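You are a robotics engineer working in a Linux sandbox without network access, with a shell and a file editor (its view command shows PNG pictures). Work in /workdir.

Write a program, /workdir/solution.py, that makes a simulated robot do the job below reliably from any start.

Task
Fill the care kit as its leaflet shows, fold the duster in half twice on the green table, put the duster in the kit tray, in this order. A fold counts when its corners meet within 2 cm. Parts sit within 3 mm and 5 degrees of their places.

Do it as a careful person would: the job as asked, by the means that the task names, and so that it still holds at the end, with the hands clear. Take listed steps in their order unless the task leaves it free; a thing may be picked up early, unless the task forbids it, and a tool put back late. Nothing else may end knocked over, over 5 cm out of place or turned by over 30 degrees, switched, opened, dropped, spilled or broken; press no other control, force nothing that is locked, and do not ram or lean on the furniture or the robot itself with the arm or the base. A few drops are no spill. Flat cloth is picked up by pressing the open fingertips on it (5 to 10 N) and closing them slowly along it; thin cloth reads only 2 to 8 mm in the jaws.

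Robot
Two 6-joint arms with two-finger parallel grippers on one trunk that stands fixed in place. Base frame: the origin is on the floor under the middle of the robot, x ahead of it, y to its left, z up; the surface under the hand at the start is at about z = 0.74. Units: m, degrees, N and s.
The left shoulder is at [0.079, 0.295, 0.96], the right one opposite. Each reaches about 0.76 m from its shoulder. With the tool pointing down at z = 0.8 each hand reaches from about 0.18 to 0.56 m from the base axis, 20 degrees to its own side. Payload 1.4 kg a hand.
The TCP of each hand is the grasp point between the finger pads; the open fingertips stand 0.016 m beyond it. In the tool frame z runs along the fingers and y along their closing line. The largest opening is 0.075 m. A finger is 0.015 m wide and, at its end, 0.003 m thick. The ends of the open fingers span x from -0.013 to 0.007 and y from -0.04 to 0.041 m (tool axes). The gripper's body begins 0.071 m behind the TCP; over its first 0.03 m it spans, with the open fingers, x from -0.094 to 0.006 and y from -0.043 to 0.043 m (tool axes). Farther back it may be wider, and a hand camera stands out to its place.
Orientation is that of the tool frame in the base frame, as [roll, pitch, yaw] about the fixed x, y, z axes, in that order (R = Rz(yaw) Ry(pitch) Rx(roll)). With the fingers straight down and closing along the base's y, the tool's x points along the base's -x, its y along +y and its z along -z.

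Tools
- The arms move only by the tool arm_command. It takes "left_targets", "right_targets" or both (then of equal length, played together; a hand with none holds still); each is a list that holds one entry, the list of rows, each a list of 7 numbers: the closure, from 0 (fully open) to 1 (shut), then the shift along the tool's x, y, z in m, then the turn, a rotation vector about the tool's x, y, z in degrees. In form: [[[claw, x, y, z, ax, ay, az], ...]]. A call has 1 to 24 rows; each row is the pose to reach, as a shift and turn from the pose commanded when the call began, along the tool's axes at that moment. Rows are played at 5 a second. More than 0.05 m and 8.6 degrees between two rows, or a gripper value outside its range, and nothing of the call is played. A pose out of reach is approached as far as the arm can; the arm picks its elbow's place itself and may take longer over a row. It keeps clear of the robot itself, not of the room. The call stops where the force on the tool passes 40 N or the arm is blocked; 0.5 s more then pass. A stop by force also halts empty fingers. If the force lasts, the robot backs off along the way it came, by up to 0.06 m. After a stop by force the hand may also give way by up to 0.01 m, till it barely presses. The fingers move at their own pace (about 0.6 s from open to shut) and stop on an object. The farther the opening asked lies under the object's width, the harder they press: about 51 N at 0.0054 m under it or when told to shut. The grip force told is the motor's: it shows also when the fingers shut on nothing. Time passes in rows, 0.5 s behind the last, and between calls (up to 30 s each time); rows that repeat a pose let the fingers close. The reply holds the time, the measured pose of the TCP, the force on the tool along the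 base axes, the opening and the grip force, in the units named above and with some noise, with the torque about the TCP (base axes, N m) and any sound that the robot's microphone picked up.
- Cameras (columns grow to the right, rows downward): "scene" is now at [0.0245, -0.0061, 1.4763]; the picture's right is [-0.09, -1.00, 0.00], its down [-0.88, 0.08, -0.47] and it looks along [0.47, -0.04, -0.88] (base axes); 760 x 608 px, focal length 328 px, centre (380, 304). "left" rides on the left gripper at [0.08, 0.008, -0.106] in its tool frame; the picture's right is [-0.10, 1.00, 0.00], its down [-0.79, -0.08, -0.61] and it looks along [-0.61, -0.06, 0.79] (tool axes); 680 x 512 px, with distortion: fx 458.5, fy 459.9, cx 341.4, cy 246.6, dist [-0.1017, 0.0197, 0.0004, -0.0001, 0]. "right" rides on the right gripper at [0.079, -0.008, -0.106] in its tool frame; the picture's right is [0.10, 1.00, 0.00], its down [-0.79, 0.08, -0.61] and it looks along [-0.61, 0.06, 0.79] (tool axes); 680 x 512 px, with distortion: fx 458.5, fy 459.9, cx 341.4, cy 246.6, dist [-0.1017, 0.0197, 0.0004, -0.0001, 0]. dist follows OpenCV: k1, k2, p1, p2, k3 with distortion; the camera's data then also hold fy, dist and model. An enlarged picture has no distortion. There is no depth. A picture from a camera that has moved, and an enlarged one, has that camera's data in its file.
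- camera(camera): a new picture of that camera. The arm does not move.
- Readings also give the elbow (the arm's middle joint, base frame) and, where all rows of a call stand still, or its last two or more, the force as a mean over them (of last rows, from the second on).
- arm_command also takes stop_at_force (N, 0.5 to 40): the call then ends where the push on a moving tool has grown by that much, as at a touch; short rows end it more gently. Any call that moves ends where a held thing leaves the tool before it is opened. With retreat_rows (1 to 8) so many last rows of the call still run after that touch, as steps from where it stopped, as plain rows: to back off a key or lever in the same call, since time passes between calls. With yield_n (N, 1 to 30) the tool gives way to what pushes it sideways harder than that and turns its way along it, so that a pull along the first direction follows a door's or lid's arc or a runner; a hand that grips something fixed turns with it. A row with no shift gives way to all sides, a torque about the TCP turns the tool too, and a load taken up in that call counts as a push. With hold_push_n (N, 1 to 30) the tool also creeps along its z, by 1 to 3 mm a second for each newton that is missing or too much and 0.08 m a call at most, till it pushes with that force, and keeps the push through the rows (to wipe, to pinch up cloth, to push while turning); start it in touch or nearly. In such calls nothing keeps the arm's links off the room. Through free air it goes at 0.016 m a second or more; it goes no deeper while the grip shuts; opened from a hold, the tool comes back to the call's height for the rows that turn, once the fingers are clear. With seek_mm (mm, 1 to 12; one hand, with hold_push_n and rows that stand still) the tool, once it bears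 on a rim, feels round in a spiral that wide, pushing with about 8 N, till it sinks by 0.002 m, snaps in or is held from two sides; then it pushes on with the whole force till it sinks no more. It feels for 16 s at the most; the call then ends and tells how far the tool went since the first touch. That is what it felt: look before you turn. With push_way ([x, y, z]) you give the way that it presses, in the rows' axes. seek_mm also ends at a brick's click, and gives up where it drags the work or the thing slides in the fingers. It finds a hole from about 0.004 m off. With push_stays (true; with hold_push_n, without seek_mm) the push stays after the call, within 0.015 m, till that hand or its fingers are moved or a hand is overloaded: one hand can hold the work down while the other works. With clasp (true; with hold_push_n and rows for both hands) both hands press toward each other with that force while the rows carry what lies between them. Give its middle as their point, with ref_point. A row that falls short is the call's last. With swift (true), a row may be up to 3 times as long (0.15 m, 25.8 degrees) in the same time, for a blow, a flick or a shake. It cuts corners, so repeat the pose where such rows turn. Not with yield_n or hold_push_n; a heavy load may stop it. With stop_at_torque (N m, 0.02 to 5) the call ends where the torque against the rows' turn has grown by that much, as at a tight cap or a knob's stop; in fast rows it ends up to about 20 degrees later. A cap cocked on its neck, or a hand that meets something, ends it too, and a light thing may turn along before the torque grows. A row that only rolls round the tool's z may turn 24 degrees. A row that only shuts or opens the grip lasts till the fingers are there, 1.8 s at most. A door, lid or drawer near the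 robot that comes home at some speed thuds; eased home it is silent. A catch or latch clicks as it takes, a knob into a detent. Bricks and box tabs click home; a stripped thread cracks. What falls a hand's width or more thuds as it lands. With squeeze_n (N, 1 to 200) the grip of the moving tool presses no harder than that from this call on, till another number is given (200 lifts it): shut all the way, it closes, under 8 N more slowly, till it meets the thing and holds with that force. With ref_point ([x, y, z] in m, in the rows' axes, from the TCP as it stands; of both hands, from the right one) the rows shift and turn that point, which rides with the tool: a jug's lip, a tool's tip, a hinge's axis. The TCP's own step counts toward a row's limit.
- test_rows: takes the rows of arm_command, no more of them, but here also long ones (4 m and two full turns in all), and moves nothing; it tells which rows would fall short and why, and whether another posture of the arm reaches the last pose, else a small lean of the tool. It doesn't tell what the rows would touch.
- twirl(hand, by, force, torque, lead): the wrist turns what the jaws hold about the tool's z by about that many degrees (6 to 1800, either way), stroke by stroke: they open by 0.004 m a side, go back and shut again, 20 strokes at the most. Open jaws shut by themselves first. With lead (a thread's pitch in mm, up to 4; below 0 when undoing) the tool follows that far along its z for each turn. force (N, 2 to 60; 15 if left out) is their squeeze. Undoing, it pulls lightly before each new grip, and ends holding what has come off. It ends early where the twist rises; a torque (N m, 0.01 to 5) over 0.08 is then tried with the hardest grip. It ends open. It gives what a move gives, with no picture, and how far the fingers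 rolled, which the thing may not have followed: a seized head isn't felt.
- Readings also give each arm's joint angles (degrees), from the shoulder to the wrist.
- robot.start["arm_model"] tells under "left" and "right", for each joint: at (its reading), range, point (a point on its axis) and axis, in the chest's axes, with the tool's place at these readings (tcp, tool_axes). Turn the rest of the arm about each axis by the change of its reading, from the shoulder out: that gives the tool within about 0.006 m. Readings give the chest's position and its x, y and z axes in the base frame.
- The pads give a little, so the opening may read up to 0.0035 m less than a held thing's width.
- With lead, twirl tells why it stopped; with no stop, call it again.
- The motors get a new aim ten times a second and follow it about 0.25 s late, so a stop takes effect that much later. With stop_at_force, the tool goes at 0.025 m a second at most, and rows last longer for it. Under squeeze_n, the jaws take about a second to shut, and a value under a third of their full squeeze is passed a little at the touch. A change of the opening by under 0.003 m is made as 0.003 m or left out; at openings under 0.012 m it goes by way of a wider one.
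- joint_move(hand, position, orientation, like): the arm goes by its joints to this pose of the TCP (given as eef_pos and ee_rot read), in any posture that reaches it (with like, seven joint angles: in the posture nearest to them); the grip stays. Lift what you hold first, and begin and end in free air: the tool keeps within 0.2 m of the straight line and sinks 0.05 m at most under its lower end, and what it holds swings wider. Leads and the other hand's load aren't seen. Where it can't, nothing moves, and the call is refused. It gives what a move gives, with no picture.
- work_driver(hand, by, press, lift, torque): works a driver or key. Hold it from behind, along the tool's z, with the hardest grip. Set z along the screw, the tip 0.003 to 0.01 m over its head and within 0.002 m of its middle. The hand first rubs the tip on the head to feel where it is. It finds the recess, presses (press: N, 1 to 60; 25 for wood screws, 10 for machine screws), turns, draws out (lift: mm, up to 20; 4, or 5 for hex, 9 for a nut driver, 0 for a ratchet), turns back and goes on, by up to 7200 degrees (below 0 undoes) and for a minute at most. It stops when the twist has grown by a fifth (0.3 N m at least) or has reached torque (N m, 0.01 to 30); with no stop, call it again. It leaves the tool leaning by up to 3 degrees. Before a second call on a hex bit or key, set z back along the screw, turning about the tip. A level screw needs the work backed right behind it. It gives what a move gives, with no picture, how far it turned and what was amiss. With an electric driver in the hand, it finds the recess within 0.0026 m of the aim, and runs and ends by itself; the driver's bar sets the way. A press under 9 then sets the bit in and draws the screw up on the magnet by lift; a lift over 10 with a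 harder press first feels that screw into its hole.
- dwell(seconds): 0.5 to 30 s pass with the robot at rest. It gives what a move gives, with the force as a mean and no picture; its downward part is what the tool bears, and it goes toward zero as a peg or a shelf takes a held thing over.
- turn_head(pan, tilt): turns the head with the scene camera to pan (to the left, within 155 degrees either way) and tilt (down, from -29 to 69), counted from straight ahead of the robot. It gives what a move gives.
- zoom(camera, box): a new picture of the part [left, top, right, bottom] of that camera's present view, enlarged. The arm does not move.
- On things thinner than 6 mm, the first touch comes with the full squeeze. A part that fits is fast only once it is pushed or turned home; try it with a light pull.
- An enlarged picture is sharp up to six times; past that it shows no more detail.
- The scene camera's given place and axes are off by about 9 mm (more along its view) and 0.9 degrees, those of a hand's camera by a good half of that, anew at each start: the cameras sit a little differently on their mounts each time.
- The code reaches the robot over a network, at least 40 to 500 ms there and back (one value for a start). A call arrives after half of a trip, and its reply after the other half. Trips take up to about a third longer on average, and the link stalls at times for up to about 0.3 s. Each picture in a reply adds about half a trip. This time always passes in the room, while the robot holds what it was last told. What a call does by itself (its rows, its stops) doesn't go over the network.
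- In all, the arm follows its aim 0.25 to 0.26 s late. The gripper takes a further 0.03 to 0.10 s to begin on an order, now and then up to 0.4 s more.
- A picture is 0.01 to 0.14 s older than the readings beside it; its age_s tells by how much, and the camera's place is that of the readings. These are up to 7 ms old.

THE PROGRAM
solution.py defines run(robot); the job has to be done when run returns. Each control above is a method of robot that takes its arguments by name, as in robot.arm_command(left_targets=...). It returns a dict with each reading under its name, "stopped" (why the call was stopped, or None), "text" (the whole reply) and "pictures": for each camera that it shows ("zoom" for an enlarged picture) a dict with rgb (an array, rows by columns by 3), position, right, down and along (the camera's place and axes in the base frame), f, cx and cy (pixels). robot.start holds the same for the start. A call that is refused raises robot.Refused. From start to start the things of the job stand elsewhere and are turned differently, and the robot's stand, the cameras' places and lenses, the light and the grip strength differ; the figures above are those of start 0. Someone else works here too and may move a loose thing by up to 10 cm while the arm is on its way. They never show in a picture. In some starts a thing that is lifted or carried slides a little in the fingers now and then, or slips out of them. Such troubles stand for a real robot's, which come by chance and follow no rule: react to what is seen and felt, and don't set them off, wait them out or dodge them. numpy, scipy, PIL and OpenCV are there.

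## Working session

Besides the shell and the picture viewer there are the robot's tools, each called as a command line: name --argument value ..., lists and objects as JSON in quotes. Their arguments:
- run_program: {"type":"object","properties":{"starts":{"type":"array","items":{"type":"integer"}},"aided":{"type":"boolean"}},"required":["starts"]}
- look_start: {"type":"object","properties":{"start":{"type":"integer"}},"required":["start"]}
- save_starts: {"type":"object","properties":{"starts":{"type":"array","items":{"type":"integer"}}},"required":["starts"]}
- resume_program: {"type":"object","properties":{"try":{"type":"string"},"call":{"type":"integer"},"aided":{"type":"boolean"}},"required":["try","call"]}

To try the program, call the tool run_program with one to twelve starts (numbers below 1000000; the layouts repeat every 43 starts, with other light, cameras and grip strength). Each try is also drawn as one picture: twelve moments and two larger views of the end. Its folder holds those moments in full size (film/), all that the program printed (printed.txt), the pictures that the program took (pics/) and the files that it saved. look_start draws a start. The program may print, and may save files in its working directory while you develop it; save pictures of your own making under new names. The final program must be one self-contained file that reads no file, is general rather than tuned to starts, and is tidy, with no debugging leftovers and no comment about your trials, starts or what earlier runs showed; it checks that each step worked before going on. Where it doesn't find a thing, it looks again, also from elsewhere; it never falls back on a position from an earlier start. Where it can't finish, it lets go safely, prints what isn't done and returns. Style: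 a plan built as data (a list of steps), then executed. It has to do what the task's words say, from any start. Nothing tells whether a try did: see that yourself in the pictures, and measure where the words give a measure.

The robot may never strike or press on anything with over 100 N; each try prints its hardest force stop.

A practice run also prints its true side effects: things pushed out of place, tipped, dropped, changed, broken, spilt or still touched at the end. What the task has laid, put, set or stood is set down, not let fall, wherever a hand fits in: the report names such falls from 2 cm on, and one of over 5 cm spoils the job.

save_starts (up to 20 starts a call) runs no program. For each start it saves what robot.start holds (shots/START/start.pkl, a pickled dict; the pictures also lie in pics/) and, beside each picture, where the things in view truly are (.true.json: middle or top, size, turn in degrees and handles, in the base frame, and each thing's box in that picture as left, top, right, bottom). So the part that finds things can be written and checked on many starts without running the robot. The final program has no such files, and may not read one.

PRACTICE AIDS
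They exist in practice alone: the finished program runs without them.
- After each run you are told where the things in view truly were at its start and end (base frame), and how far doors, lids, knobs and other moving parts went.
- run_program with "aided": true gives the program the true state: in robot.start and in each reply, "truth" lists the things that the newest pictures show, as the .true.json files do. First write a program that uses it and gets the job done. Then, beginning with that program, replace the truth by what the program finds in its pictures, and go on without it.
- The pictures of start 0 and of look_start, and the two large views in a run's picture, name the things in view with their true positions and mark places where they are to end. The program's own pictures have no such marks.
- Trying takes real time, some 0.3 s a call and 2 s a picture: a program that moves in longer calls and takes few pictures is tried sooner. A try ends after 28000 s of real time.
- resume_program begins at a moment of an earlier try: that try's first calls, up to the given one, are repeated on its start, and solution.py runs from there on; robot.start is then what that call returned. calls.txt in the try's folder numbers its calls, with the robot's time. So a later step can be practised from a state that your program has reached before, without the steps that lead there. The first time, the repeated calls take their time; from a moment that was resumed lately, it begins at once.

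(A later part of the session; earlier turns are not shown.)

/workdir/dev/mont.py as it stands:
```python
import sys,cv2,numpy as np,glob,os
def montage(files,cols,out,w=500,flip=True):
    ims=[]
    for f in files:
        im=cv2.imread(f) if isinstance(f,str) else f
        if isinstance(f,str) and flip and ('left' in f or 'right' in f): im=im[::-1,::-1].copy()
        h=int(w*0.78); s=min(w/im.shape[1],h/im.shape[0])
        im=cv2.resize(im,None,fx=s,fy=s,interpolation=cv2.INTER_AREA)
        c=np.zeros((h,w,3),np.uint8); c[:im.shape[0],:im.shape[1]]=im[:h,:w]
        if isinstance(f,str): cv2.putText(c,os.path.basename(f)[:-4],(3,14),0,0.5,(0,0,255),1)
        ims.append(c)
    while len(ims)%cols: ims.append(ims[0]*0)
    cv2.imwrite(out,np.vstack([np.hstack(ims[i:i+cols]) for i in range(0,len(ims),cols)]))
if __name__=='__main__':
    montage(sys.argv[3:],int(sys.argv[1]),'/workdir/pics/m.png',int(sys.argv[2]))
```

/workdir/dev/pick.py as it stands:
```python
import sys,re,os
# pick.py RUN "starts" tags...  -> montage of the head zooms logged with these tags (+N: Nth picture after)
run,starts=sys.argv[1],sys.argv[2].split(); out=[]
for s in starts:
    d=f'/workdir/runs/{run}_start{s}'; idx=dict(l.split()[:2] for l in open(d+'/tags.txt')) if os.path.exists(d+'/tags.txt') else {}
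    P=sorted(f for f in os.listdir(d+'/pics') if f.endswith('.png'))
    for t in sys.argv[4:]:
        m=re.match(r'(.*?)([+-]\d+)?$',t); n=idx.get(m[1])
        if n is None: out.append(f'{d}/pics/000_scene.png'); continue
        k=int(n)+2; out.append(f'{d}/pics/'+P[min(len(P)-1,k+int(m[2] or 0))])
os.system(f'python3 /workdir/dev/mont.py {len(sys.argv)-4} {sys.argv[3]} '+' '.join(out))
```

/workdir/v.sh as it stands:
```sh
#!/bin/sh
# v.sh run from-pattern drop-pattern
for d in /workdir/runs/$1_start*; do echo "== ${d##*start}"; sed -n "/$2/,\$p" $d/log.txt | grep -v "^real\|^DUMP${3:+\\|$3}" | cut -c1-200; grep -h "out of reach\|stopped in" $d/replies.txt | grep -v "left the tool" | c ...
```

```bash
cd /workdir && ./v.sh 045 VAR "^_" | awk '/^==/{p=1} /END/{print; p=0} p||/stopped|reach/{print}'; python3 dev/pick.py 045 "0 10 14 29" 225 _arched aml ail amr air _hanga
```

```text
== 0
VAR {}
 plan [('L', 26, 0), ('L', 26, 0), (45, 0, 45, 10)]
 arch [[1.7, -2.5, 1.1], [1.1, 2.0, -1.9]] None
 gath B0 B1 T2 T3 [15.2, 13.4, 13.4, 14.2] sideways [-1.7, 3.9, 3.9, -1.8]
 in [[-0.4, 0.1, 1.6], [-1.1, -0.1, 0.7]] None
 gath [12.3, 13.4, 13.4, 12.1] sideways [-3.0, 3.9, 3.9, -1.0]
  hang z [-177.0, -177.0, -177.0, -177.0] x [-260.5, 33.8, -95.2, -96.6] y [82.6, 64.7, 123.5, 87.4]
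  plan [(55, 0, 55, 10), (75, 0, 70, 10), (75, 0, 75, 0), (75, 0, 75, 0), (75, 0, 75, 0), (75, 0, 75, 0), (50, 0, 50, 0), (75, 0, 65, 0), (60, 0, 60, 0)]
  laida SPREAD 294.9 vs B1: T2 [-129.0, 58.8] T3 [-133.4, 21.7, 0.0] B0 [-294.3, 18.0, 0.0]
  END SPREAD 294.9 vs B1: T2 [-129.0, 58.8] T3 [-133.4, 21.7, 0.0] B0 [-294.3, 18.0, 0.0]
== 10
VAR {'both': False}
 plan [('L', 26, 0), ('L', 26, 0), (45, 0, 45, 0)]
 arch [[0.4, -4.5, -0.7]] None
 gath B0 B1 T2 T3 [16.3, 14.7, 14.7, 17.3] sideways [12.1, 10.1, 10.1, 12.1]
 in [[-0.5, -0.6, 2.6]] None
 in [[-0.9, 0.1, 0.2]] None
 gath [14.3, 14.7, 15.7, 19.3] sideways [10.9, 11.1, 11.0, 12.3]
  hang z [-177.0, -177.0, -177.0, -178.0] x [-238.7, 54.5, -96.8, -67.6] y [92.5, 72.4, 104.4, 76.6]
  plan [(55, 0, 55, 0), (75, 0, 75, 0), (75, 0, 75, 0), (75, 0, 75, 0), (75, 5, 75, 0), (75, 5, 75, 0), (50, 0, 50, 0), (75, 0, 75, 5), (60, 0, 60, 0)]
  laida SPREAD 293.8 vs B1: T2 [-151.2, 32.0] T3 [-122.0, 4.2, -1.0] B0 [-293.1, 20.1, 0.0]
  END SPREAD 293.8 vs B1: T2 [-151.2, 32.0] T3 [-122.0, 4.2, -1.0] B0 [-293.1, 20.1, 0.0]
== 14
VAR {'shift': 0.016}
 plan [('L', 26, 0), ('L', 26, 0), (45, 0, 45, 5)]
 arch [[2.0, -1.9, -1.4], [1.3, 1.6, -3.1]] None
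 gath B0 B1 T2 T3 [13.1, 13.2, 13.2, 15.0] sideways [-1.2, 2.2, 2.2, -0.1]
 in [[0.6, 0.9, 1.1], [-1.1, -0.1, 1.3]] None
 gath [13.1, 13.0, 12.0, 16.0] sideways [-1.2, -0.8, -0.7, -0.1]
  hang z [-177.0, -177.0, -177.0, -177.0] x [-220.0, 73.0, 58.0, -191.0] y [80.9, 63.8, 72.9, 95.9]
  plan [(55, 0, 55, 5), (75, 0, 70, 5), (75, 0, 75, 0), (75, 0, 75, 0), (75, 5, 75, 5), (75, 5, 75, 5), (50, 0, 50, 0), (75, 0, 75, 0), (60, 0, 60, 0)]
  laida SPREAD 293.5 vs B1: T2 [-15.0, 9.0] T3 [-264.0, 32.1, 0.0] B0 [-293.0, 17.1, 0.0]
  END SPREAD 293.5 vs B1: T2 [-15.0, 9.0] T3 [-274.0, 23.1, 1.0] B0 [-293.0, 17.1, 0.0]
== 28
VAR {'depth': 0.035}
 plan [('L', 26, 0), ('L', 26, 0), (45, 0, 45, 0)]
 arch [[0.7, -2.9, 0.9], [1.0, 2.5, -0.6]] None
 gath B0 B1 T2 T3 [14.1, 13.2, 13.2, 14.1] sideways [-1.2, 3.3, 3.3, -1.2]
 in [[-0.5, -0.3, 1.5], [-1.4, 0.1, 1.0]] None
 gath [14.1, 16.3, 17.2, 19.0] sideways [-1.2, 4.1, 3.0, 1.1]
  hang z [-177.0, -177.0, -114.0, -150.0] x [-88.9, -34.0, 79.2, -17.8] y [-23.9, -57.9, 65.9, 52.0]
  plan [(55, 0, 55, -5), (75, 0, 75, 5), (75, 0, 75, 0), (75, 0, 75, 0), (75, 0, 75, 0), (75, 0, 75, 0), (50, 0, 50, 0), (75, 0, 75, -5), (60, 0, 60, 0)]
  laida SPREAD 134.4 vs B1: T2 [9.2, 134.0] T3 [-21.8, 127.0, -2.0] B0 [-53.9, 45.1, -3.0]
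  END SPREAD 133.1 vs B1: T2 [5.2, 133.0] T3 [-21.8, 127.0, -2.0] B0 [-53.9, 45.1, -3.0]
stopped in row 4 (left hand): the force on the tool passed its limit at 44 N (the readings are from after the stop) (hand on the o
== 29
VAR {'both': False, 'shift': 0, 'theta': 85}
 plan [('L', 26, 0), ('L', 26, 0), (45, 0, 45, 0)]
 arch [[1.5, -4.7, -1.9]] None
 gath B0 B1 T2 T3 [19.3, 13.5, 13.6, 20.3] sideways [11.2, 7.2, 9.2, 11.3]
 in [[-1.9, 1.2, 1.3]] None
 in [[-6.0, 21.1, -7.0]] None
 gath [13.4, 10.5, 9.7, 15.3] sideways [10.9, 8.4, 11.4, 11.0]
  hang z [-177.0, -177.0, -176.0, -176.0] x [-222.3, 74.9, 79.9, -215.3] y [90.2, 72.8, 73.8, 88.3]
  plan [(55, 0, 55, 0), (85, 0, 75, 0), (85, 0, 85, 0), (85, 0, 85, 0), (85, 5, 85, 0), (85, 5, 85, 0), (50, 0, 50, 0), (85, 0, 85, 0), (65, 0, 65, 0)]
  laida SPREAD 302.7 vs B1: T2 [5.0, 1.1] T3 [-290.2, 15.5, 1.0] B0 [-297.2, 17.5, 0.0]
  END SPREAD 302.7 vs B1: T2 [5.0, 1.1] T3 [-290.2, 15.5, 1.0] B0 [-297.2, 17.5, 0.0]
left hand out of reach, approached as far as the arm can: row 7 (row 7: the arm can't take that pose from this posture; short by 0
stopped in row 3 (left hand): the force on the tool passed its limit at 40 N (the readings are from after the stop); the commanded
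== 8
VAR {'theta': 60, 'stroke': 0.034}
 plan [('L', 26, 0), ('L', 26, 0), (45, 0, 45, -5)]
 arch [[1.2, -2.5, 1.0], [2.3, 4.2, -1.0]] None
 gath B0 B1 T2 T3 [18.0, 14.2, 15.2, 20.0] sideways [0.2, 2.0, 2.0, 0.4]
 in [[-0.7, 0.9, 1.6], [-1.1, 0.4, 1.9]] None
 gath [16.0, 14.2, 13.2, 20.0] sideways [0.1, 2.0, 2.1, 1.4]
  hang z [-177.0, -177.0, -177.0, -176.0] x [-257.7, 35.2, 32.3, -235.7] y [72.4, 60.8, 66.8, 74.2]
  plan [(55, 0, 55, -10), (60, 0, 60, 10), (60, 0, 60, 0), (60, 0, 60, 0), (60, 5, 60, 10), (60, 5, 60, 10), (50, 0, 50, 0), (60, 0, 60, 0), (55, 0, 55, 0)]
  laida SPREAD 293.2 vs B1: T2 [-3.0, 6.0] T3 [-270.9, 13.5, 1.0] B0 [-292.9, 11.6, 0.0]
  END SPREAD 293.2 vs B1: T2 [-3.0, 6.0] T3 [-270.9, 13.5, 1.0] B0 [-292.9, 11.6, 0.0]
```

View /workdir/pics/m.png

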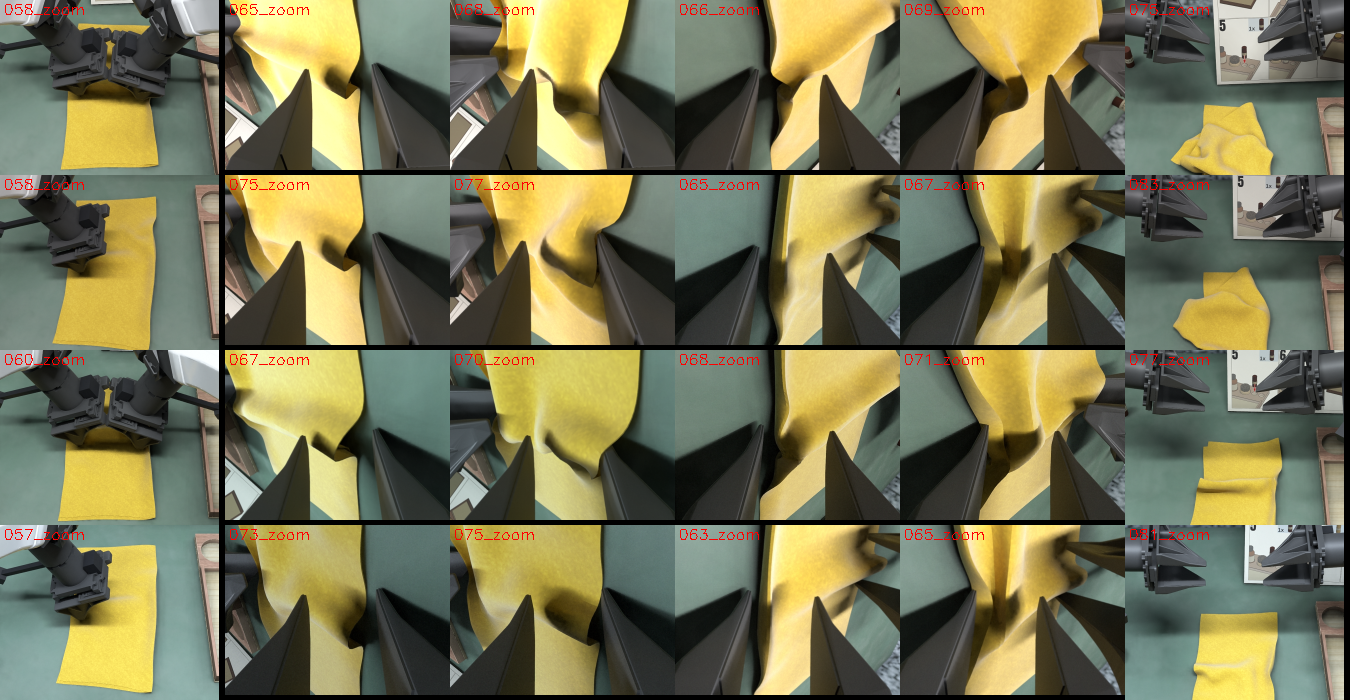

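```bash
cd /workdir && ls && wc -l src/*.py dev/y*.py dev/devx.py && cat mk.sh
```

```text
__pycache__
dev
lg.sh
mk.sh
pics
q.sh
runs
shots
solution.py
src
start0
summ.py
v.sh
w.sh
    9 src/a_head.py
  116 src/b_geom.py
  121 src/c_view.py
  152 src/d_things.py
  268 src/e_arm.py
   87 src/g_cell.py
    4 dev/y1.py
  124 dev/ya.py
   69 dev/yb.py
   37 dev/yc.py
   73 dev/yd.py
   57 dev/ye.py
   52 dev/devx.py
 1169 total
#!/bin/sh
cd /workdir; cat src/*.py dev/devx.py "$@" > solution.py; python3 -m py_compile solution.py
```

```bash
cd /workdir && cat src/a_head.py src/b_geom.py src/c_view.py
```

```text
"""Fill the care kit as its leaflet shows, fold the duster twice and lay it in the kit tray."""
import re
from collections import namedtuple

import cv2
import numpy as np
from scipy import ndimage
from scipy.spatial.transform import Rotation

# ---------------------------------------------------------------- geometry

UP = np.array([0.0, 0.0, 1.0])
TABLE_Z = 0.74


def unit(v):
    v = np.asarray(v, float)
    return v / np.maximum(np.linalg.norm(v, axis=-1, keepdims=True), 1e-12)


def norm(v):
    return np.linalg.norm(v, axis=-1)


def at_height(p, z):
    return np.array([p[0], p[1], z])


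def flat(v):
    return at_height(v, 0.0)


def bearing(v):
    return np.degrees(np.arctan2(v[1], v[0]))


def turned(rotvec):
    return cv2.Rodrigues(np.asarray(rotvec, float))[0]


def about_z(degrees):
    return turned(UP * np.radians(degrees))


def rotvec_of(matrix):
    return Rotation.from_matrix(matrix).as_rotvec()


def segment(a, b, n):
    """Points along a straight edge, with their tangents."""
    a, b = np.asarray(a, float), np.asarray(b, float)
    return a + (b - a) * (np.arange(n)[:, None] + 0.5) / n, np.tile(unit(b - a), (n, 1))


def arc(centre, radius, n, start=0.0, end=2 * np.pi, axes=np.eye(3)):
    """Points along a circular edge, with their tangents."""
    a = (start + (np.arange(n) + 0.5) / n * (end - start))[:, None]
    return (centre + radius * (np.cos(a) * axes[0] + np.sin(a) * axes[1]),
            np.cos(a) * axes[1] - np.sin(a) * axes[0])


def joined(edges):
    return np.vstack([e[0] for e in edges]), np.vstack([e[1] for e in edges])


def slopes(function, x, steps):
    """How a function changes along each of the steps, as columns."""
    value = function(x)
    return np.stack([(function(x + step * 1e-3) - value) / 1e-3 for step in steps], 1)


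def solve(residuals, x, mean, spread, scale, rounds=4):
    """Robust Gauss-Newton fit of x under a Gaussian prior, given as deviations or as a covariance.

    Returns x and its covariance.
    """
    root = np.diag(spread) if np.ndim(spread) == 1 else np.linalg.cholesky(spread)
    x, firmness = np.array(x, float), np.eye(len(x))
    for _ in range(rounds):
        r = residuals(x)
        if not len(r):
            break
        jacobian = slopes(residuals, x, root.T)
        weighted = jacobian.T / (scale ** 2 + r ** 2)
        firmness = weighted @ jacobian + np.eye(len(x))
        x -= root @ np.linalg.solve(firmness, weighted @ r + np.linalg.solve(root, x - mean))
    return x, root @ np.linalg.solve(firmness, root.T)


class Pose(namedtuple("Pose", "at axes")):
    """A place and an attitude; the columns of `axes` are the frame's x, y and z."""

    def shifted(self, by):
        return Pose(self.at + by, self.axes)

    def raised_to(self, z):
        return Pose(at_height(self.at, max(z, self.at[2])), self.axes)

    def outward(self, points):
        return self.at + np.asarray(points) @ self.axes.T

    def inward(self, points):
        return (np.asarray(points) - self.at) @ self.axes

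    def turned_about(self, point, turn):
        return Pose(point + turn @ (self.at - point), turn @ self.axes)

    def toward(self, other, share):
        return Pose(self.at + (other.at - self.at) * share,
                    self.axes @ turned(rotvec_of(self.axes.T @ other.axes) * share))

    def gap(self, other):
        """The shift and the rotation vector that lead to the other pose, in this one's axes."""
        return np.r_[self.inward(other.at), rotvec_of(self.axes.T @ other.axes)]


def attitude(heading, lean):
    """The tool pointing down, its tip leaning toward the heading, its closing line level."""
    return about_z(heading) @ turned([0.0, np.radians(180 - lean), 0.0])


def placing(tool_point, at, axes):
    """The pose that brings a point of the tool to a place."""
    return Pose(at - axes @ tool_point, axes)

# ---------------------------------------------------------------- pictures

class View:
    """A picture and its camera. The columns of `axes` are right, down and along.

    `tones` holds log brightness and the log ratios of red and of blue to green, less the colour cast.
    """

    def __init__(self, picture, cast=(0.0, 0.0)):
        self.rgb = np.asarray(picture["rgb"], np.float32)
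        self.eye = np.array(picture["position"], float)
        self.axes = Rotation.from_matrix(np.array([picture[k] for k in ("right", "down", "along")]).T).as_matrix()
        self.focal = np.array([picture["f"], picture.get("fy", picture["f"])])
        self.centre = np.array([picture["cx"], picture["cy"]]) - 0.5
        self.lens = np.array(picture.get("dist", (0.0, 0.0)), float)[:2]
        self.size = np.array(self.rgb.shape[1::-1])
        self.smooth = cv2.GaussianBlur(self.rgb, (0, 0), 0.9)
        red, green, blue = np.log(cv2.GaussianBlur(self.rgb, (0, 0), 1.2) + 8).transpose(2, 0, 1)
        self.tones = np.dstack([green, red - green - cast[0], blue - green - cast[1]]).astype(np.float32)

    def placed(self, eye, axes):
        view = object.__new__(View)
        view.__dict__.update(self.__dict__, eye=eye, axes=axes)
        return view

    def nudged(self, x):
        """The same picture, its camera shifted and turned along its own axes."""
        return self.placed(self.eye + self.axes @ x[:3], self.axes @ turned(x[3:6]))

    def bend(self, n):
        r2 = np.minimum((n * n).sum(-1, keepdims=True), 2.0)
        return 1 + self.lens[0] * r2 + self.lens[1] * r2 * r2

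    def project(self, points):
        v = (np.asarray(points) - self.eye) @ self.axes
        n = v[..., :2] / np.maximum(v[..., 2:], 1e-3)
        return n * self.bend(n) * self.focal + self.centre

    def ray(self, pixels):
        n = seen = (np.asarray(pixels, float) - self.centre) / self.focal
        for _ in range(6):
            n = seen / self.bend(n)
        return np.concatenate([n, np.ones_like(n[..., :1])], -1) @ self.axes.T

    def on_plane(self, pixels, z):
        ray = self.ray(pixels)
        return self.eye + ray * (z - self.eye[2]) / np.minimum(ray[..., 2:], -1e-3)

    def shows(self, pixels, margin=2):
        return ((pixels >= margin) & (pixels < self.size - 1 - margin)).all(-1)

    def pixels_per_mm(self, point):
        return self.focal[0] * 1e-3 / ((point - self.eye) @ self.axes[:, 2])

    def normals(self, points, tangents):
        """Where edge points appear, and the direction across the edge there."""
        pixels = self.project(points)
        along = unit(self.project(points + tangents * 1e-4) - pixels)
        return pixels, np.stack([-along[:, 1], along[:, 0]], 1)


def sample(image, pixels):
    """The image's values at a two-dimensional array of pixels."""
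    pixels = np.clip(pixels, -1, 4000).astype(np.float32)
    parts = [cv2.remap(image, pixels[i:i + 30000], None, cv2.INTER_LINEAR, borderMode=cv2.BORDER_REPLICATE)
             for i in range(0, len(pixels), 30000)]
    return np.concatenate(parts).reshape(*pixels.shape[:2], -1)


def largest_patch(mask):
    count, labels, stats, _ = cv2.connectedComponentsWithStats(mask.astype(np.uint8))
    return labels == 1 + stats[1:, cv2.CC_STAT_AREA].argmax() if count > 1 else np.zeros(mask.shape, bool)


def border(mask):
    """The pixels round a mask's largest patch, in order."""
    contours = cv2.findContours(mask.astype(np.uint8), cv2.RETR_EXTERNAL, cv2.CHAIN_APPROX_NONE)[0]
    return max(contours, key=cv2.contourArea)[:, 0].astype(float) if contours else np.zeros((0, 2))


Edges = namedtuple("Edges", "index pixels normals")


def find_edges(view, points, tangents, reach, image=None, free=None):
    """For each point of a model edge, the strongest edge in the picture within `reach` pixels across it."""
    image = view.smooth if image is None else image
    pixels, normals = view.normals(points, tangents)
    offsets = np.arange(-reach - 0.5, reach + 0.6, 0.5)
    profile = sample(image, pixels[:, None] + normals[:, None] * offsets[:, None])
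    slope = norm(profile[:, 2:] - profile[:, :-2])
    peak = np.clip(slope.argmax(1), 1, slope.shape[1] - 2)
    before, top, after = (slope[np.arange(len(peak)), peak + k] for k in (-1, 0, 1))
    offset = offsets[peak + 1] + 0.25 * (before - after) / np.minimum(before - 2 * top + after, -1e-6)
    good = (top >= before) & (top >= after) & (top > 1.5) & view.shows(pixels, reach + 1)
    if free is not None:
        good &= sample(free, pixels[:, None])[:, 0, 0] > 0.5
    return Edges(np.flatnonzero(good), (pixels + normals * offset[:, None])[good], normals[good])


def misfit(view, points, edges):
    """How many pixels the model's points lie off the edges found for them."""
    return ((view.project(points[edges.index]) - edges.pixels) * edges.normals).sum(1)


def best_shift(view, points, tangents, reach, image=None, free=None):
    """The shift in pixels that lays a model's edges best on the picture's."""
    image = view.smooth if image is None else image
    pixels, normals = view.normals(points, tangents)
    step = max(1.5, reach / 25)
    image = cv2.GaussianBlur(image, (0, 0), step / 1.5)
    steps = np.arange(-reach, reach + 0.1, step)
    shifts = np.stack(np.meshgrid(steps, steps), -1).reshape(-1, 1, 2)
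    at = pixels + shifts
    across = norm(sample(image, at + normals * step) - sample(image, at - normals * step))
    along = norm(sample(image, at + normals[:, ::-1] * (step, -step)) - sample(image, at - normals[:, ::-1] * (step, -step)))
    worth = (across - along) / (across + along + 12) * view.shows(at)
    if free is not None:
        worth *= sample(free, at)[..., 0]
    return shifts[worth.sum(1).argmax(), 0]
```

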